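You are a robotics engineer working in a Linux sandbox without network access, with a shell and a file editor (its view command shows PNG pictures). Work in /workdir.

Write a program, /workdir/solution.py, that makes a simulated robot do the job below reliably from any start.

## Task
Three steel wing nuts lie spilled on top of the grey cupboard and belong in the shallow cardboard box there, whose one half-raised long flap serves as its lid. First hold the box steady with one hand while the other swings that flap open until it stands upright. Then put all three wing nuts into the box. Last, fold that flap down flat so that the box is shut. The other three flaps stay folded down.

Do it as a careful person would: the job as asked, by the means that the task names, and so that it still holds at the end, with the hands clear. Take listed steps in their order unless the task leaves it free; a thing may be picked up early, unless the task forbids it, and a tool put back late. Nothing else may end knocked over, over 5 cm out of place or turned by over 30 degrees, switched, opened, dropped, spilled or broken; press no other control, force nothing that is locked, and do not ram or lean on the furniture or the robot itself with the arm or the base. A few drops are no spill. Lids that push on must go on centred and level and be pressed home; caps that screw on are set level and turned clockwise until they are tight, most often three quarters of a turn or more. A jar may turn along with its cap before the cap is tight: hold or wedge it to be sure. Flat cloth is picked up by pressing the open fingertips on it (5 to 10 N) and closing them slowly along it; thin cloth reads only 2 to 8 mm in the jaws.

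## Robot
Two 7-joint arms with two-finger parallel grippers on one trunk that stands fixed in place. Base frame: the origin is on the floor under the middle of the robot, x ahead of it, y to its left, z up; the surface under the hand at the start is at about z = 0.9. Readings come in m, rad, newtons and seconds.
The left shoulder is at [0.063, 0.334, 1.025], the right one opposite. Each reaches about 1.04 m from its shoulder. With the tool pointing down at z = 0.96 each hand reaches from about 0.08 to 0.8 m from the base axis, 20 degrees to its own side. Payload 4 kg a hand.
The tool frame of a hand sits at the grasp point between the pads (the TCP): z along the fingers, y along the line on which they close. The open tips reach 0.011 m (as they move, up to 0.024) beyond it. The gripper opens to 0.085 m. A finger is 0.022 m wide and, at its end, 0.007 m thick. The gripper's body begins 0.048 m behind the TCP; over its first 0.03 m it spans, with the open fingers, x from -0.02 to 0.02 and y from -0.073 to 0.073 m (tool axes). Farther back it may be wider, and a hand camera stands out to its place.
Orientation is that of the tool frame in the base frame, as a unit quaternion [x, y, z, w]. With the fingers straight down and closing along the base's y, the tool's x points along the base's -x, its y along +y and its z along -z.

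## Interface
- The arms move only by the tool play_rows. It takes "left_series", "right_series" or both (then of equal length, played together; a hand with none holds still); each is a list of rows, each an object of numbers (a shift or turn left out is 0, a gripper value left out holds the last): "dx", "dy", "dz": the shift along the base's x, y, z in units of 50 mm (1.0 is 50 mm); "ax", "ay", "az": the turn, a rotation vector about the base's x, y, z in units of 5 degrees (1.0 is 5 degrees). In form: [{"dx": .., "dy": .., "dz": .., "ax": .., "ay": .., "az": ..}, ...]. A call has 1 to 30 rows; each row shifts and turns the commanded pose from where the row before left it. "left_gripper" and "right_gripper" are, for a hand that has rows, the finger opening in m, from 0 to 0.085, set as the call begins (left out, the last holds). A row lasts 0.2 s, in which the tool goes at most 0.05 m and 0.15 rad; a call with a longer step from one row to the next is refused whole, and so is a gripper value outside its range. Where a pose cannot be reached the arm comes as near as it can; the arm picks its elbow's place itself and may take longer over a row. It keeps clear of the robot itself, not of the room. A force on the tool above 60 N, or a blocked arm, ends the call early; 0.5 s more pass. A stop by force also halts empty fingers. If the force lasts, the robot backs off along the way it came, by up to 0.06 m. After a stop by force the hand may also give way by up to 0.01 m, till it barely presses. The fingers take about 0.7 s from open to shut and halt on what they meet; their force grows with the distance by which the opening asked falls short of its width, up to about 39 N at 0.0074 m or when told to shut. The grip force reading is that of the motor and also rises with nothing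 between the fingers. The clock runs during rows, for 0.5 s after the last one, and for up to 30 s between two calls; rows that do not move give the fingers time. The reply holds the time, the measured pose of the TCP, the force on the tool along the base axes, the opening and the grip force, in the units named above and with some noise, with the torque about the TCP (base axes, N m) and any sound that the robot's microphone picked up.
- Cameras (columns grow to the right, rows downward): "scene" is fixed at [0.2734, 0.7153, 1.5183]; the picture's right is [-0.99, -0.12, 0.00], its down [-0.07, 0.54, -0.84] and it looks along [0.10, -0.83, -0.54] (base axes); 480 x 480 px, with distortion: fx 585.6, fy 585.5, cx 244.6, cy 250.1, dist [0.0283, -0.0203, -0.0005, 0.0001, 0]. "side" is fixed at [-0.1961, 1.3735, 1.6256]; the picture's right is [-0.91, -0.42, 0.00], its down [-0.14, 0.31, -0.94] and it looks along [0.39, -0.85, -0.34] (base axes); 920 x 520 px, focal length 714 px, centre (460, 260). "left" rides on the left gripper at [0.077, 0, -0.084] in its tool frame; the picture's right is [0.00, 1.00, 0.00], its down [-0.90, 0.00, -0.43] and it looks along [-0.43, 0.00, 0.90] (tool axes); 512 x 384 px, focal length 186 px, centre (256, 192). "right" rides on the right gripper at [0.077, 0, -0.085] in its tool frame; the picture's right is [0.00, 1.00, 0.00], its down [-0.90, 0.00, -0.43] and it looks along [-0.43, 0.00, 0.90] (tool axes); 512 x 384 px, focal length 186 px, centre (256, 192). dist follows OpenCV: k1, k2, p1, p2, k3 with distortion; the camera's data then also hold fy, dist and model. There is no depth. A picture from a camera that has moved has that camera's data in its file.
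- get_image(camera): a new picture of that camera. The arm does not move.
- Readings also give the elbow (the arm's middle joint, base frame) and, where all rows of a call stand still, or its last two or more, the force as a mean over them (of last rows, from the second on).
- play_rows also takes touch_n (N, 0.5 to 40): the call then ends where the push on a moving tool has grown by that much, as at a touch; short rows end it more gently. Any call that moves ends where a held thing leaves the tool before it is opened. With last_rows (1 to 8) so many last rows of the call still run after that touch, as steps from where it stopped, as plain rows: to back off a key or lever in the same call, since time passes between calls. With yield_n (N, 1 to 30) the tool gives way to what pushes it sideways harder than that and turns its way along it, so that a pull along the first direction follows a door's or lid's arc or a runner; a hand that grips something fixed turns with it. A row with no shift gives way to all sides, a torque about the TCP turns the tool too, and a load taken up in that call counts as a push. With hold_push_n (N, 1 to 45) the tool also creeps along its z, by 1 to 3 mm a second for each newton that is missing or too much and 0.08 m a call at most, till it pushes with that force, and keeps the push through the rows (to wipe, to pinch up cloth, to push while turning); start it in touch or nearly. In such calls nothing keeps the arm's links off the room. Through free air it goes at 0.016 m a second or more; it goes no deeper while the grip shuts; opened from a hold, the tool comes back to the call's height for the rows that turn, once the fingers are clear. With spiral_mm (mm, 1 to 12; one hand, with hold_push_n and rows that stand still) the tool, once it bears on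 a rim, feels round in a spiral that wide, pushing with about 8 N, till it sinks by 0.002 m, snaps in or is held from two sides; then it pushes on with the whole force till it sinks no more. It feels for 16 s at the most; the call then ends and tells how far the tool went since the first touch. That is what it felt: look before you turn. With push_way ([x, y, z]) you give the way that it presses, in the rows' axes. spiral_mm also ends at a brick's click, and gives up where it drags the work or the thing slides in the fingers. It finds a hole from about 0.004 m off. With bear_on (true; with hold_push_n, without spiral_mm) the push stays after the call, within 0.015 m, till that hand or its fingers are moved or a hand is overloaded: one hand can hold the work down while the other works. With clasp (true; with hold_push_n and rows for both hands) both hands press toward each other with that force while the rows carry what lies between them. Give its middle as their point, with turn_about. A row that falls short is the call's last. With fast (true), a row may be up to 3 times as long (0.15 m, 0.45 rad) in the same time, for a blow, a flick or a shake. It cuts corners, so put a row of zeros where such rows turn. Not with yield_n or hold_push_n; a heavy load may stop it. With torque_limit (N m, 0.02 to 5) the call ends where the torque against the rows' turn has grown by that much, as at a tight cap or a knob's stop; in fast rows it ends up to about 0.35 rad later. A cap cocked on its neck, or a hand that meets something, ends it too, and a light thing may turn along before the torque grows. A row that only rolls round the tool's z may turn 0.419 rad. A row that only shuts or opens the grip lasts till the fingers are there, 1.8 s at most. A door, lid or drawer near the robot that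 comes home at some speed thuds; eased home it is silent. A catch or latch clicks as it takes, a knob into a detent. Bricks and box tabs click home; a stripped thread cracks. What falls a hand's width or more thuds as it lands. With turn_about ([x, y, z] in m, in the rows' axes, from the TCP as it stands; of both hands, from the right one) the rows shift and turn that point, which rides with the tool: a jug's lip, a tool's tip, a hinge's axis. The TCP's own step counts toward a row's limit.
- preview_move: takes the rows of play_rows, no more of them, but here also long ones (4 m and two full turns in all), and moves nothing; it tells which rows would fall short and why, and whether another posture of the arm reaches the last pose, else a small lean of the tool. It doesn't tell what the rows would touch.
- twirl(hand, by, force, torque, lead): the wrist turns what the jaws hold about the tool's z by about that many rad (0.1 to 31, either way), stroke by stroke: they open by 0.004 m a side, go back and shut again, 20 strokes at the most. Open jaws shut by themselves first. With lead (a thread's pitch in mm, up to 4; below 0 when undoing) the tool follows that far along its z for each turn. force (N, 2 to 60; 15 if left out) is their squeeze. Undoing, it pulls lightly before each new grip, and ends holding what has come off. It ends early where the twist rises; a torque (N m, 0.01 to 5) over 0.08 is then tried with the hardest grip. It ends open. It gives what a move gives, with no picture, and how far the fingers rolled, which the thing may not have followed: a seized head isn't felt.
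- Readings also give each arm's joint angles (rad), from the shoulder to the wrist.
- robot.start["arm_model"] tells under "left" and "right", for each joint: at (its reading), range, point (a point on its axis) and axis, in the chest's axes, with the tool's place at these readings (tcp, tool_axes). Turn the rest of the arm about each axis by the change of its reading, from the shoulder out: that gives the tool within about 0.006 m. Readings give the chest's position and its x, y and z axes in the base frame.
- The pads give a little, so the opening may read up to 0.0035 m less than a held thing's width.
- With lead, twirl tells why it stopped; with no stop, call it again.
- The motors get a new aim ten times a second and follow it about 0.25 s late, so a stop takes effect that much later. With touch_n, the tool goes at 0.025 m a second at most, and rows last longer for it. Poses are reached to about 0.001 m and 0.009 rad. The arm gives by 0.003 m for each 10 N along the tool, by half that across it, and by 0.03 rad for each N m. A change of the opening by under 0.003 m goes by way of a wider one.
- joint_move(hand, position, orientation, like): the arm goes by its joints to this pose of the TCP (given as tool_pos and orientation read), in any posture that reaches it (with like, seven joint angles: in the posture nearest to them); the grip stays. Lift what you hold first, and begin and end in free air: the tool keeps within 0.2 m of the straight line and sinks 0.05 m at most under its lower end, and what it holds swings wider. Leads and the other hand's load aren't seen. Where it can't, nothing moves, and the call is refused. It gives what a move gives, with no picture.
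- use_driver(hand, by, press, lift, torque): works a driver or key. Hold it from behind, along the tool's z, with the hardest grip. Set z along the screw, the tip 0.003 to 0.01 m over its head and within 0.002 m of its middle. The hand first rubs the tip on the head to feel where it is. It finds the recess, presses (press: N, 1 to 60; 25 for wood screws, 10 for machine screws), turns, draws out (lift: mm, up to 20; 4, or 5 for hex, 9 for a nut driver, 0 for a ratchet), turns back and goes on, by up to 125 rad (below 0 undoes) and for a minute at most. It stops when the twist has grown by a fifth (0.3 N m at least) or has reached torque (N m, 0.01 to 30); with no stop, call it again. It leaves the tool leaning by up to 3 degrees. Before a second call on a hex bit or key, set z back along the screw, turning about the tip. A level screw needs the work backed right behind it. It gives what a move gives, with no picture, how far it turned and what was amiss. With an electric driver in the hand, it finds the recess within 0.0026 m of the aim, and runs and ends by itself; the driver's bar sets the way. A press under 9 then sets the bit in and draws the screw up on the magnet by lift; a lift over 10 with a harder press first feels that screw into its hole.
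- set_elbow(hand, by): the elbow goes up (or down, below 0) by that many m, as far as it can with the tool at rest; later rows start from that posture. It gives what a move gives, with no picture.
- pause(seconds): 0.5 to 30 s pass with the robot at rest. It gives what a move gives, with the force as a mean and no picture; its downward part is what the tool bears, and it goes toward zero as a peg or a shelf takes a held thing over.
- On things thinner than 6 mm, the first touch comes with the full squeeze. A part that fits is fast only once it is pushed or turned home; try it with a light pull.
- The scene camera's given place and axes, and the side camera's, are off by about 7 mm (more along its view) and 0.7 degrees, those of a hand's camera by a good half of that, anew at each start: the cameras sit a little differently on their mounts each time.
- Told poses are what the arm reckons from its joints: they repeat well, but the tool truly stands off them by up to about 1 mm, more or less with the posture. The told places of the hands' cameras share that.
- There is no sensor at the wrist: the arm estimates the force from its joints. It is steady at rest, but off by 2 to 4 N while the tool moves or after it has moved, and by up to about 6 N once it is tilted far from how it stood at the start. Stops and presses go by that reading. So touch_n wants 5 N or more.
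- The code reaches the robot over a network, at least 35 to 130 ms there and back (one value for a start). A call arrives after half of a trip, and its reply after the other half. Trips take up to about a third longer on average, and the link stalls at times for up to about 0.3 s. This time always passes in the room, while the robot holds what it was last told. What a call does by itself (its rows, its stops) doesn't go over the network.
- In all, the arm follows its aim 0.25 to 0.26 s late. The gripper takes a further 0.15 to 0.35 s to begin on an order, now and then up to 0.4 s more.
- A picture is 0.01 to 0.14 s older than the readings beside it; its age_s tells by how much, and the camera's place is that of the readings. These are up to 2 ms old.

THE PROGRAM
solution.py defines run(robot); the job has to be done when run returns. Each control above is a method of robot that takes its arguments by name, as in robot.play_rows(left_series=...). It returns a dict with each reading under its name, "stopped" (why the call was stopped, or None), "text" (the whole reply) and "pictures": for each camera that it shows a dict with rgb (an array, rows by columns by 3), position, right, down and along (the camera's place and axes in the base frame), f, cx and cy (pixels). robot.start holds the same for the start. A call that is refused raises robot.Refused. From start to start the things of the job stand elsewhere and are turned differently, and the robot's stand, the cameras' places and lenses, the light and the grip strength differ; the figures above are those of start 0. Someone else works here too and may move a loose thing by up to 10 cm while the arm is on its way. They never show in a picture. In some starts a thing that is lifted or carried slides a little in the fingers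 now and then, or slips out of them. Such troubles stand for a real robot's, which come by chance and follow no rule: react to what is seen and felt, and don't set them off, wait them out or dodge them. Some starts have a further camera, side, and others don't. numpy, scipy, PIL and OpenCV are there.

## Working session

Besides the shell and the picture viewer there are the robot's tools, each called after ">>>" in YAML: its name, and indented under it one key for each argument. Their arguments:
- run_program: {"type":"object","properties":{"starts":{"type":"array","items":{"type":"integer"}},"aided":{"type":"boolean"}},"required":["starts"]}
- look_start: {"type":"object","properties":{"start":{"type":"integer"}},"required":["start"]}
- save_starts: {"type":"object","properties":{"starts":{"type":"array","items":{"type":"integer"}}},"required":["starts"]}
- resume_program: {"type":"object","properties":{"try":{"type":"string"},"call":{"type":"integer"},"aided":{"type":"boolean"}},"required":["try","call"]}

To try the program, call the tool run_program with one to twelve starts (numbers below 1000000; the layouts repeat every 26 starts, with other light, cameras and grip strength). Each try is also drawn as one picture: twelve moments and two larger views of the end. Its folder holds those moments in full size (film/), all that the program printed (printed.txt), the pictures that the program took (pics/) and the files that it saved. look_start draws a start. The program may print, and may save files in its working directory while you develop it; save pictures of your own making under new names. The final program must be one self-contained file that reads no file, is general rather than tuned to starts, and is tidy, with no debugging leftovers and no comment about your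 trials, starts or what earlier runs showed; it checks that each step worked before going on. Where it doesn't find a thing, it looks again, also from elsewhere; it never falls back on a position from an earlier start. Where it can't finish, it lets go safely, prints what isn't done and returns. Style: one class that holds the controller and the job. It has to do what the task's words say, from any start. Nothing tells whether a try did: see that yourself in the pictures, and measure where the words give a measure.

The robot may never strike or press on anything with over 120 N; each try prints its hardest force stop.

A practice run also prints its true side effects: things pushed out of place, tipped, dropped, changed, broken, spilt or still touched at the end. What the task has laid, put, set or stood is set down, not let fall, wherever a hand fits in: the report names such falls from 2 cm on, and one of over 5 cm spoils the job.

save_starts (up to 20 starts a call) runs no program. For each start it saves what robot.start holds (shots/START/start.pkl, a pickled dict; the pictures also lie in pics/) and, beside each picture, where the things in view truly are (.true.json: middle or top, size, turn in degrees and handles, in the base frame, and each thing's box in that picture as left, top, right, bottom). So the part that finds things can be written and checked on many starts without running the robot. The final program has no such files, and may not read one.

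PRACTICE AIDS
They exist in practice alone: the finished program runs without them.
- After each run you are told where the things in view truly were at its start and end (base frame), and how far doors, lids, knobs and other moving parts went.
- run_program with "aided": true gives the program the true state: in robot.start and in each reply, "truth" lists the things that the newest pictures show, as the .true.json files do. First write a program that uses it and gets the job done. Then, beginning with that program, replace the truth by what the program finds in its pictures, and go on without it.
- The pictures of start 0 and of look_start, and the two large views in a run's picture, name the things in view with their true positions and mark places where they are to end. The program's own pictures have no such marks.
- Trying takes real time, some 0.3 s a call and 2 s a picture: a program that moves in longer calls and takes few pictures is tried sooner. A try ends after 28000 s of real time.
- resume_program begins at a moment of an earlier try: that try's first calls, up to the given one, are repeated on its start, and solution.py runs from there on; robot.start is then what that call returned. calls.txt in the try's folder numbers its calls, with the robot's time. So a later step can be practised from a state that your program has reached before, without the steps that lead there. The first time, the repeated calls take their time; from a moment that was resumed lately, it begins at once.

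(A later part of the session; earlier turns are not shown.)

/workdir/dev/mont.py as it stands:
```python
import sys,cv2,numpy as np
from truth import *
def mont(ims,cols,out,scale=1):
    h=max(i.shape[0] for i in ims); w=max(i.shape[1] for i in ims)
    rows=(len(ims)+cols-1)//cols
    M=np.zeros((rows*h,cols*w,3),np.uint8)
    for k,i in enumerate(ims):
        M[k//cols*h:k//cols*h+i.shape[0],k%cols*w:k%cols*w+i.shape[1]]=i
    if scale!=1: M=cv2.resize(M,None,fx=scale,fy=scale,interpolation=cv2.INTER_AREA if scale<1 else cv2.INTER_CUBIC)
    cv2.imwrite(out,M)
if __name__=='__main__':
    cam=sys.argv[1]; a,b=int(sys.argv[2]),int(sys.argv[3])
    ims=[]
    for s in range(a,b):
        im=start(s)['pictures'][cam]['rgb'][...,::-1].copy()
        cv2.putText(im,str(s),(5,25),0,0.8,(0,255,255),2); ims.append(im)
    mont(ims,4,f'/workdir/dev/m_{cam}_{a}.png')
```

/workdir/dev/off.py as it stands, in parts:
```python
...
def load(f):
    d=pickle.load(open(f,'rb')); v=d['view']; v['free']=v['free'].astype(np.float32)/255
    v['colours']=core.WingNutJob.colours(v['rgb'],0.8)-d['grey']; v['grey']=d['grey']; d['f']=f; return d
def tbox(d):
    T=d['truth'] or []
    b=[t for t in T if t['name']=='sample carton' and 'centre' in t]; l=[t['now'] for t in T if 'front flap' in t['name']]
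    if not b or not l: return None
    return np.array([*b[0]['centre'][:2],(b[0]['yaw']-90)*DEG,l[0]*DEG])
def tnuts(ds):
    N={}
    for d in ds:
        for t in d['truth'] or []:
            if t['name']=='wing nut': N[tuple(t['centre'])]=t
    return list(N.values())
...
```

```bash
cd /workdir; for s in 22 7; do echo == $s; grep " box [0-9]" runs/012_start$s/log.txt | cut -c1-110 | sed 's/  */ /g' | awk '{k=$0; sub(/.*true/,"",k); if (k!=last) {print prev; print}; last=k; prev=$0}'; grep "TIGHT\|SHORT" runs/012_start$s/log.txt | cut -c1-260 | sed 's/  */ /g'; done
```

```text
== 22

 21.2 box 7 [ 0.682 -0.141 -2.225 43.244] match 0.99 true ([0.681, -0.137], -2.0, [45.0]) 0.4s
 21.2 box 7 [ 0.682 -0.141 -2.225 43.244] match 0.99 true ([0.681, -0.137], -2.0, [45.0]) 0.4s
 27.9 box 1 [ 0.684 -0.142 -2.032 90. ] match 1.00 true ([0.681, -0.137], -2.0, [45.0]) 0.0s
 27.9 box 1 [ 0.684 -0.142 -2.032 90. ] match 1.00 true ([0.681, -0.137], -2.0, [45.0]) 0.0s
 49.2 box 2 [ 0.682 -0.139 -2.12 -2.99 ] match 1.00 true ([0.681, -0.137], -2.0, [-1.0]) 0.1s
 49.2 box 2 [ 0.682 -0.139 -2.12 -2.99 ] match 1.00 true ([0.681, -0.137], -2.0, [-1.0]) 0.1s
 63.7 box 7 [ 0.683 -0.141 -2.266 -2.063] match 0.99 true ([0.681, -0.137], -2.0, [-1.0]) 0.4s
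 63.7 box 7 [ 0.683 -0.141 -2.266 -2.063] match 0.99 true ([0.681, -0.137], -2.0, [-1.0]) 0.4s
 127.1 box 7 [ 0.683 -0.141 -2.449 -1.495] match 0.99 true ([0.682, -0.137], -2.0, [-1.0]) 0.3s
 127.1 box 7 [ 0.683 -0.141 -2.449 -1.495] match 0.99 true ([0.682, -0.137], -2.0, [-1.0]) 0.3s
 212.3 box 7 [ 0.695 -0.146 -0.263 5.931] match 0.99 true ([0.694, -0.143], 0.0, [6.9]) 0.3s
 212.3 box 7 [ 0.695 -0.146 -0.263 5.931] match 0.99 true ([0.694, -0.143], 0.0, [6.9]) 0.3s
 280.6 box 1 [ 0.693 -0.2 -0.303 6.677] match 0.99 true ([0.693, -0.199], 0.0, [7.5]) 0.0s
 281.8 box 1 [ 0.693 -0.199 -0.288 7.752] match 0.99 true ([0.693, -0.199], 0.0, [7.5]) 0.0s
 308.2 box 7 [ 0.694 -0.203 -0.693 5.583] match 0.99 true ([0.693, -0.199], 0.0, [7.5]) 0.2s
 308.2 box 7 [ 0.694 -0.203 -0.693 5.583] match 0.99 true ([0.693, -0.199], 0.0, [7.5]) 0.2s
 331.7 box 1 [ 0.693 -0.201 -0.349 9.818] match 0.99 true ([0.693, -0.199], 0.0, [7.5]) 0.0s
 331.7 box 1 [ 0.693 -0.201 -0.349 9.818] match 0.99 true ([0.693, -0.199], 0.0, [7.5]) 0.0s
 356.3 box 7 [ 0.694 -0.203 -0.802 5.132] match 0.99 true ([0.693, -0.199], 0.0, [7.5]) 0.3s
 394.2 box 7 [ 0.694 -0.203 -0.601 5.521] match 0.99 true ([0.693, -0.199], 0.0, [7.5]) 0.3s
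 429.5 box 7 [ 0.694 -0.203 -0.846 5.105] match 0.99 true ([0.693, -0.199], 0.0, [7.5]) 0.2s
 429.5 box 7 [ 0.694 -0.203 -0.846 5.105] match 0.99 true ([0.693, -0.199], 0.0, [7.5]) 0.2s
 459.9 box 2 [ 0.694 -0.201 -0.474 5.865] match 0.99 true ([0.693, -0.199], 0.0, [7.5]) 0.1s
 459.9 box 2 [ 0.694 -0.201 -0.474 5.865] match 0.99 true ([0.693, -0.199], 0.0, [7.5]) 0.1s
 478.2 box 2 [ 0.694 -0.201 -0.681 47.62 ] match 0.99 true ([0.693, -0.199], 0.0, [49.3]) 0.1s
 478.2 box 2 [ 0.694 -0.201 -0.681 47.62 ] match 0.99 true ([0.693, -0.199], 0.0, [49.3]) 0.1s
 499.5 box 2 [ 0.694 -0.201 -0.734 86.455] match 1.00 true ([0.693, -0.199], 0.0, [90.6]) 0.1s
 50.8 play left 5 0.045 None [ 0.566 -0.027 1.02 40.063 -1.723 87.672] w 0.0455 F [2.2, 1.4, 0.2] J [ 0.6 0.5 -0.4 1.6 1. 0.8 0.1] E1.40 SHORT
 114.8 play right 17 0.045 None [ 0.387 0.213 0.997 11.025 -1.881 -8.762] w 0.0447 F [2.6, -0.2, 1.3] J [ 0.9 0.9 -0.7 0.8 0.7 1.6 1.6] E1.29 SHORT right hand out of reach, approached as far as the arm can: row 16 (row 16: the arm would meet the other
 146.1 TIGHT ROUTE 0.000 right [ 0.502 -0.093 0.951 0.001 -0.004 -2.611] [ 0.657 -0.27 1.025 0.25 -0.011 -0.043]
 153.4 TIGHT ROUTE 0.000 right [ 0.573 -0.189 1.004 0.052 0.093 -0.6 ] [ 0.733 -0.153 1.05 0.209 -0.009 -0.252]
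 171.8 play right 8 None 8 [ 0.396 0.243 0.953 14.291 3.294 -21.147] w 0.0359 F [0.2, -0.9, 0.8] J [ 0.7 1.1 -1.3 0.9 1.3 1.6 1.2] E1.22 SHORT right hand out of reach, approached as far as the arm can: row 3 (row 3: the arm would meet the other 
 248.9 TIGHT ROUTE 0.000 right [ 0.494 -0.076 0.951 -0.001 -0.002 -0.838] [ 0.625 -0.246 1.025 0.25 -0.001 -0.005]
 493.3 TIGHT ROUTE 0.000 right [ 0.718 -0.294 1.054 0.52 -0.004 -0.274] [ 0.534 -0.259 1.19 0.436 -0.005 -0.012]
== 7

 17.7 box 7 [ 0.61 -0.168 -0.203 43.854] match 0.98 true ([0.61, -0.166], 0.0, [45.0]) 0.5s
 17.7 box 7 [ 0.61 -0.168 -0.203 43.854] match 0.98 true ([0.61, -0.166], 0.0, [45.0]) 0.5s
 24.6 box 1 [ 0.609 -0.169 0.02 46.819] match 0.99 true ([0.61, -0.166], 0.0, [45.0]) 0.1s
 24.6 box 1 [ 0.609 -0.169 0.02 46.819] match 0.99 true ([0.61, -0.166], 0.0, [45.0]) 0.1s
 41.9 box 2 [ 0.61 -0.168 -0.262 47.035] match 0.99 true ([0.61, -0.166], 0.0, [44.9]) 0.1s
 41.9 box 2 [ 0.61 -0.168 -0.262 47.035] match 0.99 true ([0.61, -0.166], 0.0, [44.9]) 0.1s
 56.5 box 2 [ 0.609 -0.167 0.021 -1.664] match 1.00 true ([0.61, -0.166], 0.0, [0.2]) 0.1s
 56.5 box 2 [ 0.609 -0.167 0.021 -1.664] match 1.00 true ([0.61, -0.166], 0.0, [0.2]) 0.1s
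 71.9 box 7 [ 0.61 -0.168 0.1 -1.603] match 0.99 true ([0.61, -0.166], 0.0, [0.2]) 0.3s
 126.4 box 7 [ 0.611 -0.168 0.044 -0.569] match 0.99 true ([0.61, -0.166], 0.0, [0.2]) 0.3s
 217.8 box 7 [ 0.654 -0.187 0.773 -1.197] match 0.98 true ([0.654, -0.185], 1.0, [0.2]) 0.3s
 217.8 box 7 [ 0.654 -0.187 0.773 -1.197] match 0.98 true ([0.654, -0.185], 1.0, [0.2]) 0.3s
 284.3 box 1 [ 0.653 -0.186 0.746 0.351] match 0.98 true ([0.654, -0.185], 1.0, [0.2]) 0.0s
 284.3 box 1 [ 0.653 -0.186 0.746 0.351] match 0.98 true ([0.654, -0.185], 1.0, [0.2]) 0.0s
 309.4 box 7 [ 0.654 -0.187 0.793 -1.689] match 0.99 true ([0.654, -0.185], 1.0, [0.2]) 0.3s
 309.4 box 7 [ 0.654 -0.187 0.793 -1.689] match 0.99 true ([0.654, -0.185], 1.0, [0.2]) 0.3s
 326.6 box 1 [ 0.653 -0.188 0.689 -18.205] match 0.98 true ([0.654, -0.185], 1.0, [0.2]) 0.0s
 353.7 box 1 [ 0.653 -0.188 0.542 35.248] match 0.99 true ([0.654, -0.185], 1.0, [0.2]) 0.0s
 372.4 box 2 [ 0.653 -0.187 0.774 -2.091] match 0.99 true ([0.654, -0.185], 1.0, [0.2]) 0.1s
 372.4 box 2 [ 0.653 -0.187 0.774 -2.091] match 0.99 true ([0.654, -0.185], 1.0, [0.2]) 0.1s
 390.5 box 2 [ 0.653 -0.187 0.656 50.055] match 0.99 true ([0.654, -0.185], 1.0, [50.3]) 0.1s
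 390.5 box 2 [ 0.653 -0.187 0.656 50.055] match 0.99 true ([0.654, -0.185], 1.0, [50.3]) 0.1s
 409.6 box 2 [ 0.653 -0.187 0.632 90.83 ] match 1.00 true ([0.654, -0.185], 1.0, [90.6]) 0.1s
 58.2 play left 5 0.045 None [ 0.49 -0.057 1.024 39.917 -0.368 89.655] w 0.0448 F [0.4, 2.8, 2.1] J [ 0.8 0.5 -0.4 1.6 1. 1. -0. ] E1.40 SHORT
 163.8 TIGHT ROUTE 0.000 right [ 0.408 0.017 0.951 0.001 0.002 -0.628] [ 0.591 -0.298 1.025 0.25 0. 0.001]
 405.0 TIGHT ROUTE 0.000 right [ 0.679 -0.279 1.054 0.527 0.007 -0.249] [ 0.494 -0.249 1.19 0.436 0.005 0.011]
```

```bash
cd /workdir; awk '$1>130 && $1<160' runs/012_start22/log.txt | cut -c1-250 | sed 's/  */ /g' | grep -v " grasp \| drop "; echo ...; awk '$1>246 && $1<282' runs/012_start22/log.txt | cut -c1-250 | sed 's/  */ /g'| grep -v " grasp \| drop "; echo; echo == 7; awk '$1>160 && $1<200' runs/012_start7/log.txt | cut -c1-250 | sed 's/  */ /g'| grep -v " grasp \| drop "; echo;  awk '$1>27 && $1<58' runs/012_start7/log.txt | cut -c1-250 | sed 's/  */ /g'
```

```text
 132.1 play left 4 None None [ 0.28 0.332 1.2 -0.075 -0.144 35.166] w 0.0853 F [-0.5, -0.1, -1.2] J [-0.8 -0.2 -0.5 1.5 -0.1 1.8 2.8] E1.43 
 132.1 play right 8 None None [ 0.28 -0.329 1.2 -0.293 0.213 -35.057] w 0.0848 F [0.2, 0.2, 0.4] J [-0.3 -0.2 -0.2 1.5 -0.1 1.8 2.6] E1.44 
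 134.8 parked [-0.1 -0.2 -0. 1.5 -0. 1.8 2.6] [-0.3 -0.2 -0.2 1.5 -0.1 1.8 2.6]
 138.4 play right 16 0.034 None [ 0.501 -0.093 0.985 0.037 -0.109 -142.55 ] w 0.0341 F [1.2, -0.5, -0.7] J [ 0.2 0.5 -0.4 1.4 0.2 1.3 -0. ] E1.39 
 138.4 look 29 right
 138.4 nuts [ 0.505 -0.093 0.9 22.5 0.282] [ 0.559 -0.252 0.9 -22.5 0.106] +1 0.5s
 138.4 true ([0.639, -0.139, 0.988], -179.0, 1) ([0.502, -0.091, 0.91], -148.0, 0) ([0.405, 0.246, 0.91], -37.0, 0)
 138.4 pinned [ 0.503 -0.093 0.9 30. 0.282]
 140.7 play right 6 0.034 None [ 0.503 -0.094 0.961 0.059 -0.221 -149.982] w 0.0341 F [1.0, -0.5, -0.5] J [ 0.3 0.6 -0.4 1.4 0.2 1.2 -0.1] E1.38 
 142.9 play right 9 None 8 [ 0.503 -0.093 0.926 -0.052 -0.251 -150.204] w 0.0341 F [2.1, 0.8, 1.7] J [ 0.3 0.6 -0.4 1.5 0.2 1.1 -0.2] E1.38 
 144.9 play right 6 0 None [ 0.503 -0.093 0.926 0.052 0.251 -150.204] w 0.0125 F [1.9, -1.3, 0.5] J [ 0.3 0.6 -0.4 1.5 0.2 1.1 -0.1] E1.38 
 146.1 play right 4 None None [ 0.502 -0.093 0.951 0.06 -0.221 -149.62 ] w 0.0125 F [1.7, 0.9, -0.7] J [ 0.3 0.6 -0.4 1.4 0.2 1.2 -0.1] E1.38 
 146.1 PICKED True 0.0125
 146.1 TIGHT ROUTE 0.000 right [ 0.502 -0.093 0.951 0.001 -0.004 -2.611] [ 0.657 -0.27 1.025 0.25 -0.011 -0.043]
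 150.4 play right 23 None None [ 0.573 -0.189 1.004 2.747 5.391 -34.366] w 0.0125 F [-3.5, -0.5, -0.2] J [-0.2 0.7 -0.8 1.3 0.4 1.3 2. ] E1.36 stopped in row 19 (right hand): the arm was blocked (hand on something outside)
 153.4 play right 6 0.026500000000000003 None [ 0.573 -0.189 1.004 2.966 5.323 -34.366] w 0.0268 F [1.3, 0.0, 0.7] J [-0.2 0.6 -0.8 1.3 0.4 1.3 2. ] E1.36 
 153.4 FUMBLED
 153.4 TIGHT ROUTE 0.000 right [ 0.573 -0.189 1.004 0.052 0.093 -0.6 ] [ 0.733 -0.153 1.05 0.209 -0.009 -0.252]
 155.2 play right 6 None None [ 0.734 -0.152 1.052 11.899 -0.131 -14.55 ] w 0.0268 F [0.7, 0.0, 0.3] J [ 0.1 1. -0.7 0.4 0.7 1.6 2.5] E1.27 
 155.2 look 30 right
 155.2 nuts [ 0.656 -0.146 0.979 7.5 0.236] +0 0.4s
 155.2 true ([0.655, -0.146, 0.988], -177.0, 1) ([0.493, -0.074, 0.91], 134.0, 0) ([0.405, 0.246, 0.91], -37.0, 0)
 159.4 play right 14 None None [ 0.281 -0.33 1.2 0.691 -0.096 -34.694] w 0.0268 F [1.5, 0.1, 0.3] J [-0.9 -0.3 -0.6 1.5 -0.1 1.8 2.8] E1.43 
...
 247.8 play right 6 0 None [ 0.494 -0.076 0.925 -0.047 -0.105 -48.006] w 0.0125 F [1.4, -1.1, 1.6] J [ 0.2 0.6 -0.5 1.5 0.3 1.1 1.5] E1.37 
 248.9 play right 4 None None [ 0.494 -0.076 0.951 -0.047 -0.105 -48.006] w 0.0125 F [1.2, -0.3, -0.9] J [ 0.2 0.6 -0.5 1.4 0.3 1.2 1.5] E1.38 
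 248.9 PICKED True 0.0125
 248.9 TIGHT ROUTE 0.000 right [ 0.494 -0.076 0.951 -0.001 -0.002 -0.838] [ 0.625 -0.246 1.025 0.25 -0.001 -0.005]
 251.9 play right 10 None None [ 0.577 -0.237 1.017 5.955 0.832 0.574] w 0.0125 F [-3.1, -1.5, 0.3] J [-0.2 0.6 -0.7 1.3 0.4 1.3 2.7] E1.38 stopped in row 9 (right hand): the arm was blocked (hand on something outside)
 254.6 play right 6 0.026500000000000003 None [ 0.578 -0.237 1.018 5.842 0.711 0.459] w 0.0268 F [0.9, -0.4, 1.5] J [-0.2 0.6 -0.7 1.3 0.4 1.3 2.7] E1.38 
 254.6 FUMBLED
 256.7 play right 6 None None [ 0.746 -0.155 1.05 12.344 -0.053 -12.235] w 0.0268 F [1.3, -0.9, 0.2] J [ 0.2 1. -0.6 0.4 0.6 1.7 2.6] E1.26 
 256.7 look 44 right
 256.7 nuts +0 0.4s
 256.7 true ([0.755, -0.467, 0.005], 44.0, 114) ([0.394, -0.262, 0.906], 121.0, 90) ([0.405, 0.246, 0.91], -37.0, 0)
 261.8 play right 15 None None [ 0.281 -0.331 1.2 0.109 -0.034 -34.804] w 0.0268 F [0.2, 0.2, 1.7] J [-0.6 -0.2 -0.4 1.5 -0.1 1.8 2.7] E1.44 
 264.8 parked [-0.3 -0.2 -0.2 1.5 -0.1 1.8 2.6] [-0.1 -0.2 -0. 1.5 -0. 1.8 2.6]
 268.7 play right 17 0.034 None [ 0.395 0.232 0.985 5.441 5.316 -45.16 ] w 0.0341 F [1.3, -1.5, -0.1] J [ 0.9 0.8 -0.5 0.8 0.4 1.4 1.1] E1.31 
 268.7 look 45 right
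 268.7 nuts [ 0.401 0.249 0.9 -22.5 0.181] [ 0.422 0.229 0.9 -67.5 0.108] +2 0.5s
 268.7 true ([0.755, -0.467, 0.005], 44.0, 114) ([0.394, -0.262, 0.906], 121.0, 90) ([0.405, 0.246, 0.91], -37.0, 0)
 268.7 pinned [ 0.407 0.245 0.9 144. 0.181]
 271.0 play right 6 0.034 None [ 0.404 0.239 0.962 4.544 6.968 -35.853] w 0.0341 F [0.7, 0.5, -0.6] J [ 0.8 0.9 -0.5 0.9 0.4 1.3 1.3] E1.30 
 273.2 play right 9 None 8 [ 0.406 0.244 0.927 4.88 6.493 -35.962] w 0.0341 F [1.3, -0.8, 1.7] J [ 0.9 0.9 -0.5 0.9 0.4 1.3 1.3] E1.29 
 275.4 play right 6 0 None [ 0.406 0.244 0.927 4.88 6.493 -35.962] w 0.0127 F [0.7, -2.1, 1.8] J [ 0.9 0.9 -0.5 0.9 0.4 1.3 1.3] E1.29 
 276.7 play right 4 None None [ 0.403 0.24 0.953 4.88 6.493 -35.962] w 0.0127 F [1.1, -0.9, -1.6] J [ 0.9 0.9 -0.5 0.9 0.4 1.3 1.3] E1.29 
 276.7 PICKED True 0.0127
 280.6 play right 17 None None [ 0.646 -0.183 1.026 10.212 -0.166 -0.575] w 0.0125 F [1.4, 0.9, 0.9] J [-0. 0.7 -0.6 1.1 0.5 1.3 2.6] E1.35 
 280.6 look 46 right
 280.6 box 1 [ 0.693 -0.2 -0.303 6.677] match 0.99 true ([0.693, -0.199], 0.0, [7.5]) 0.0s
 281.8 play right 2 None None [ 0.643 -0.163 1.025 9.756 -0.01 -0.115] w 0.0125 F [0.6, -0.1, -0.7] J [ 0. 0.7 -0.6 1.1 0.5 1.4 2.6] E1.35 
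 281.8 look 47 right
 281.8 box 1 [ 0.693 -0.199 -0.288 7.752] match 0.99 true ([0.693, -0.199], 0.0, [7.5]) 0.0s

== 7
 160.5 play right 9 None 8 [ 0.408 0.016 0.925 0.036 0.109 -36.109] w 0.0336 F [-0.4, 1.0, -0.3] J [ 0.6 0.6 -0.3 1.5 0.2 1.1 1.6] E1.38 
 162.6 play right 6 0 None [ 0.408 0.017 0.925 -0.142 -0.436 -36. ] w 0.0125 F [-0.7, 0.7, 0.6] J [ 0.6 0.6 -0.3 1.5 0.2 1.1 1.6] E1.38 
 163.8 play right 4 None None [ 0.408 0.017 0.951 0.035 0.109 -36. ] w 0.0125 F [-0.5, -0.1, -0.5] J [ 0.6 0.5 -0.3 1.5 0.2 1.1 1.6] E1.39 
 163.8 PICKED True 0.0125
 163.8 TIGHT ROUTE 0.000 right [ 0.408 0.017 0.951 0.001 0.002 -0.628] [ 0.591 -0.298 1.025 0.25 0. 0.001]
 166.3 play right 11 None None [ 0.592 -0.299 1.024 14.009 0.101 -0.115] w 0.0125 F [-0.2, 0.5, -0.2] J [-0.2 0.4 -0.4 1.5 0.2 1. 2.9] E1.41 
 168.3 play right 6 0.026500000000000003 None [ 0.591 -0.298 1.024 14.009 0.101 -0.115] w 0.0267 F [-1.0, -0.4, -0.7] J [-0.2 0.4 -0.4 1.5 0.2 1. 2.9] E1.41 
 168.3 FUMBLED
 170.4 play right 5 None None [ 0.661 -0.179 1.051 12.103 -0.173 -11.433] w 0.0267 F [0.2, -0.7, -1.6] J [ 0.1 0.6 -0.3 1. 0.3 1.3 2.5] E1.36 
 170.4 look 33 right
 170.4 nuts [ 0.599 -0.297 0.979 -45. 0.171] +0 0.4s
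 170.4 true ([0.436, -0.134, 0.905], -6.0, 114) ([0.598, -0.298, 0.988], -6.0, 1) ([0.524, 0.139, 0.91], -54.0, 0)
 174.9 play right 12 None None [ 0.281 -0.329 1.199 0.288 0.149 -35.275] w 0.0267 F [0.4, 1.2, -0.5] J [-0.3 -0.2 -0.2 1.5 -0. 1.8 2.6] E1.44 
 174.9 parked [-0.3 -0.2 -0.2 1.5 -0. 1.8 2.6] [-0.3 -0.2 -0.2 1.5 -0. 1.8 2.6]
 181.7 play right 28 0.035835123713895786 None [ 0.512 0.13 0.988 5.974 5.72 -225.054] w 0.0356 F [0.9, 1.0, -1.0] J [ 0.7 0.8 -0.2 0.9 0.2 1.3 -1.7] E1.33 
 181.7 look 34 right
 181.7 nuts [ 0.527 0.138 0.9 -52.5 0.295] +2 0.4s
 181.7 true ([0.436, -0.134, 0.905], -6.0, 114) ([0.598, -0.298, 0.988], -6.0, 1) ([0.524, 0.139, 0.91], -54.0, 0)
 181.7 pinned [ 0.526 0.138 0.9 126. 0.295]
 184.2 play right 6 0.034 None [ 0.52 0.134 0.961 6.243 4.927 -234.003] w 0.0344 F [-0.6, -0.6, 0.0] J [ 0.7 0.8 -0.2 0.9 0.2 1.3 -1.8] E1.32 
 186.2 play right 8 None 8 [ 0.524 0.136 0.927 6.393 4.464 -234.003] w 0.0344 F [0.7, 0.1, -2.0] J [ 0.7 0.8 -0.2 1. 0.2 1.2 -1.8] E1.31 
 189.1 play right 6 0 None [ 0.524 0.137 0.928 6.496 4.404 -234.106] w 0.0127 F [-1.1, -1.2, 2.9] J [ 0.7 0.8 -0.2 1. 0.2 1.2 -1.8] E1.31 
 190.2 play right 4 None None [ 0.521 0.135 0.95 6.447 4.822 -234.003] w 0.0127 F [1.2, -0.5, -1.8] J [ 0.7 0.8 -0.2 1. 0.2 1.2 -1.8] E1.31 
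 190.2 PICKED True 0.0127
 198.9 play right 39 None None [ 0.46 -0.268 1.02 14.478 -0.201 0.231] w 0.0127 F [-0.9, 1.1, -1.0] J [-0.6 0.2 -1. 1.9 0.3 0.9 2.7] E1.44 

 29.1 play left 16 None 6 [ 0.503 -0.057 0.982 40.354 0. 90. ] w 0.0407 F [0.4, 2.9, 2.8] J [ 0.8 0.5 -0.3 1.7 1.1 0.9 -0.2] E1.39 stopped in row 12 (left hand): TOUCH heard: thud
 31.0 play left 6 0.031 None [ 0.503 -0.057 0.985 40.79 -0.021 90.173] w 0.0323 F [0.3, 3.9, 11.7] J [ 0.8 0.5 -0.3 1.7 1.1 0.9 -0.2] E1.39 
 31.0 HOLD [0.3, 3.9, 11.7] 0.0323
 33.8 play right 8 0 None [ 0.573 -0.259 1.08 45.028 -0.118 -0. ] w 0.0 F [-0.3, 1.1, -1.6] J [ 0.1 0.1 -0.1 2. 0.5 0.4 2.5] E1.45 
 33.8 HOLD [0.5, 3.9, 11.2] 0.0321
 35.4 play right 6 None None [ 0.623 -0.258 1.031 45.028 -0.118 -0. ] w 0.0 F [-1.0, 1.1, -0.2] J [0.2 0.2 0. 2. 0.7 0.2 2.3] E1.43 
 36.2 play right 13 None 15 [ 0.622 -0.258 1.031 45.028 0. -0. ] w 0.0 F [-1.6, 1.2, -0.6] J [0.2 0.2 0. 2. 0.7 0.2 2.3] E1.43 stopped in row 1 (left hand): the held thing left the tool
 37.5 play right 4 None None [ 0.587 -0.258 1.066 44.922 -0.118 -0. ] w 0.0 F [-0.7, 1.8, -1.5] J [ 0.1 0.1 -0.1 2. 0.6 0.3 2.4] E1.44 
 39.1 play right 6 None None [ 0.45 -0.228 1.19 25.542 -0.052 -0.235] w 0.0 F [0.5, 0.3, -1.2] J [ 0.1 -0.1 -0.2 1.6 0.1 1.2 2.8] E1.44 
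 39.1 look 9 right
 41.9 play right 12 None None [ 0.63 -0.248 1.139 25.062 0.365 -80.107] w 0.0 F [0.0, 0.3, 0.6] J [ 0.1 0.3 -0.1 1.3 0.1 1.1 1.5] E1.42 
 41.9 look 10 right
 41.9 box 2 [ 0.61 -0.168 -0.262 47.035] match 0.99 true ([0.61, -0.166], 0.0, [44.9]) 0.1s
 41.9 HOLD [-0.3, 4.4, 11.9] 0.0321
 45.5 play right 15 0 None [ 0.57 -0.257 1.076 44.773 -0.097 -0.248] w 0.0 F [-0.2, 1.3, -2.0] J [ 0. 0.1 -0.2 2. 0.6 0.4 2.4] E1.45 
 45.5 HOLD [0.5, 3.9, 11.6] 0.0321
 47.0 play right 6 None None [ 0.621 -0.258 1.028 45.178 -0.216 -0.248] w 0.0 F [-1.4, 1.5, -0.4] J [ 0.2 0.2 -0.1 2. 0.8 0.2 2.2] E1.43 
 50.6 play right 13 None 15 [ 0.686 -0.258 1.063 45.178 -0.216 -0.248] w 0.0 F [-1.5, 1.2, -1.8] J [-0. 0.3 -0.3 1.7 0.6 0.4 2.4] E1.42 
 51.8 play right 4 None None [ 0.651 -0.258 1.098 45.283 -0.216 -0.248] w 0.0 F [-0.5, 1.9, -1.8] J [-0.1 0.2 -0.3 1.7 0.6 0.5 2.5] E1.43 
 53.7 play right 7 None None [ 0.45 -0.228 1.19 24.958 -0.192 -0.352] w 0.0 F [-0.2, 1.9, -1.6] J [-0.1 -0.1 -0.5 1.6 0.1 1.2 2.8] E1.44 
 53.7 look 11 right
 56.5 play right 12 None None [ 0.629 -0.248 1.139 24.555 0.319 -80.122] w 0.0 F [0.9, 1.5, -0.8] J [-0. 0.3 -0.3 1.3 0.2 1.1 1.4] E1.42 
 56.5 look 12 right
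 56.5 box 2 [ 0.609 -0.167 0.021 -1.664] match 1.00 true ([0.61, -0.166], 0.0, [0.2]) 0.1s
```

```bash
cd /workdir/dev; awk '$1>190 && $1<219' ../runs/012_start7/log.txt | cut -c1-220 | sed 's/  */ /g'| grep -v " grasp \| drop " | head -24; python3 - <<'E'
from off import *
for k in range(28,44):
    d=load('/workdir/runs/012_start7/v%03d.pkl'%k); print(k,d['by'],tbox(d),[t['centre'] for t in tnuts([d])])
E
```

```text
 190.2 play right 4 None None [ 0.521 0.135 0.95 6.447 4.822 -234.003] w 0.0127 F [1.2, -0.5, -1.8] J [ 0.7 0.8 -0.2 1. 0.2 1.2 -1.8] E1.31 
 190.2 PICKED True 0.0127
 198.9 play right 39 None None [ 0.46 -0.268 1.02 14.478 -0.201 0.231] w 0.0127 F [-0.9, 1.1, -1.0] J [-0.6 0.2 -1. 1.9 0.3 0.9 2.7] E1.44 
 200.9 play right 6 0.0267 None [ 0.46 -0.268 1.02 14.364 -0.201 0.231] w 0.0267 F [-1.1, 1.0, -1.2] J [-0.6 0.2 -1. 1.9 0.3 0.9 2.7] E1.44 heard: thud
 200.9 FUMBLED
 202.8 play right 7 None None [ 0.662 -0.178 1.05 11.919 0.272 -11.777] w 0.0267 F [0.2, 0.0, 0.4] J [-0. 0.7 -0.7 1. 0.6 1.4 2.4] E1.35 
 202.8 look 35 right
 202.8 nuts [ 0.599 -0.297 0.979 -45. 0.174] +0 0.4s
 202.8 true ([0.436, -0.134, 0.905], -6.0, 114) ([0.598, -0.298, 0.988], -6.0, 1) ([0.523, -0.248, 0.91], -41.0, 0)
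 206.3 play right 12 None None [ 0.279 -0.329 1.199 0.218 -0.07 -35.529] w 0.0267 F [-0.5, 0.6, -0.7] J [-0.8 -0.2 -0.5 1.5 -0.1 1.8 2.8] E1.43 
 208.9 parked [-0.3 -0.2 -0.2 1.5 -0. 1.8 2.6] [-0.1 -0.2 -0.1 1.5 -0. 1.8 2.6]
 211.3 play left 9 0.085 None [ 0.39 0.05 1.2 9.87 -0.095 0.23 ] w 0.0848 F [-0.5, 0.9, 1.7] J [ 0.3 0.3 -0.7 1.1 0.3 1.7 2.2] E1.43 
 211.3 play right 6 0.085 None [ 0.39 -0.26 1.199 9.736 0.127 -14.764] w 0.0853 F [0.4, 0.8, -0.7] J [ 0.1 -0. -0.2 1.4 0. 1.6 2.7] E1.45 
 211.3 look 36 left
 211.3 look 37 right
 213.7 play left 6 0.085 None [ 0.549 0.139 1.2 14.819 -0.085 0.231] w 0.0848 F [0.0, 0.2, 1.3] J [ 0.1 0.4 -0.7 0.9 0.4 1.6 2.5] E1.41 
 213.7 play right 5 0.085 None [ 0.53 -0.19 1.2 15.195 0.13 -5.09 ] w 0.0853 F [-0.6, 0.1, -0.8] J [ 0.2 0.3 -0.2 1.1 0.2 1.5 2.7] E1.43 
 213.7 look 38 left
 213.7 look 39 right
 215.4 play left 6 0.085 None [ 0.53 0.32 1.202 15.159 0.088 19.875] w 0.0848 F [-0.2, 0.4, 0.6] J [-0.4 0.2 -0.6 1.2 0.2 1.5 2.6] E1.43 
 215.4 look 40 left
 217.8 play left 6 0.085 None [ 0.371 0.291 1.199 5.105 0.088 20.056] w 0.0848 F [-1.1, 0.0, 0.8] J [-0.5 -0. -0.6 1.4 -0. 1.7 2.7] E1.44 
 217.8 play right 6 0.085 None [ 0.39 -0.07 1.2 9.984 -0.25 -0.23 ] w 0.0853 F [0.5, -0.1, 0.8] J [ 0.5 0.2 -0.4 1.2 0.2 1.7 2.3] E1.44 
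 217.8 look 41 left
28 survey [ 0.61  -0.166  0.     0.003] [[0.566, -0.168, 0.988], [0.408, 0.016, 0.91], [0.524, 0.139, 0.91]]
29 survey [ 0.61  -0.166  0.     0.003] [[0.566, -0.168, 0.988], [0.408, 0.016, 0.91], [0.524, 0.139, 0.91]]
30 pick [ 0.61  -0.166  0.     0.003] [[0.566, -0.168, 0.988], [0.408, 0.016, 0.91], [0.524, 0.139, 0.91]]
31 look_into_box [ 0.61  -0.166  0.     0.003] [[0.436, -0.134, 0.905], [0.408, 0.016, 0.91], [0.524, 0.139, 0.91]]
32 pick [ 0.61  -0.166  0.     0.003] [[0.436, -0.134, 0.905], [0.408, 0.016, 0.91], [0.524, 0.139, 0.91]]
33 look_into_box [ 0.654 -0.185  0.017  0.003] [[0.436, -0.134, 0.905], [0.598, -0.298, 0.988], [0.524, 0.139, 0.91]]
34 pick [ 0.654 -0.185  0.017  0.003] [[0.436, -0.134, 0.905], [0.598, -0.298, 0.988], [0.524, 0.139, 0.91]]
35 look_into_box [ 0.654 -0.185  0.017  0.003] [[0.436, -0.134, 0.905], [0.598, -0.298, 0.988], [0.523, -0.248, 0.91]]
36 survey [ 0.654 -0.185  0.017  0.003] [[0.436, -0.134, 0.905], [0.598, -0.298, 0.988], [0.523, -0.248, 0.91]]
37 survey [ 0.654 -0.185  0.017  0.003] [[0.436, -0.134, 0.905], [0.598, -0.298, 0.988], [0.523, -0.248, 0.91]]
38 survey [ 0.654 -0.185  0.017  0.003] [[0.436, -0.134, 0.905], [0.598, -0.298, 0.988], [0.523, -0.248, 0.91]]
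39 survey [ 0.654 -0.185  0.017  0.003] [[0.436, -0.134, 0.905], [0.598, -0.298, 0.988], [0.523, -0.248, 0.91]]
40 survey [ 0.654 -0.185  0.017  0.003] [[0.436, -0.134, 0.905], [0.598, -0.298, 0.988], [0.523, -0.248, 0.91]]
41 survey [ 0.654 -0.185  0.017  0.003] [[0.436, -0.134, 0.905], [0.598, -0.298, 0.988], [0.523, -0.248, 0.91]]
42 survey [ 0.654 -0.185  0.017  0.003] [[0.436, -0.134, 0.905], [0.598, -0.298, 0.988], [0.523, -0.248, 0.91]]
43 pick [ 0.654 -0.185  0.017  0.003] [[0.436, -0.134, 0.905], [0.598, -0.298, 0.988], [0.523, -0.248, 0.91]]
```

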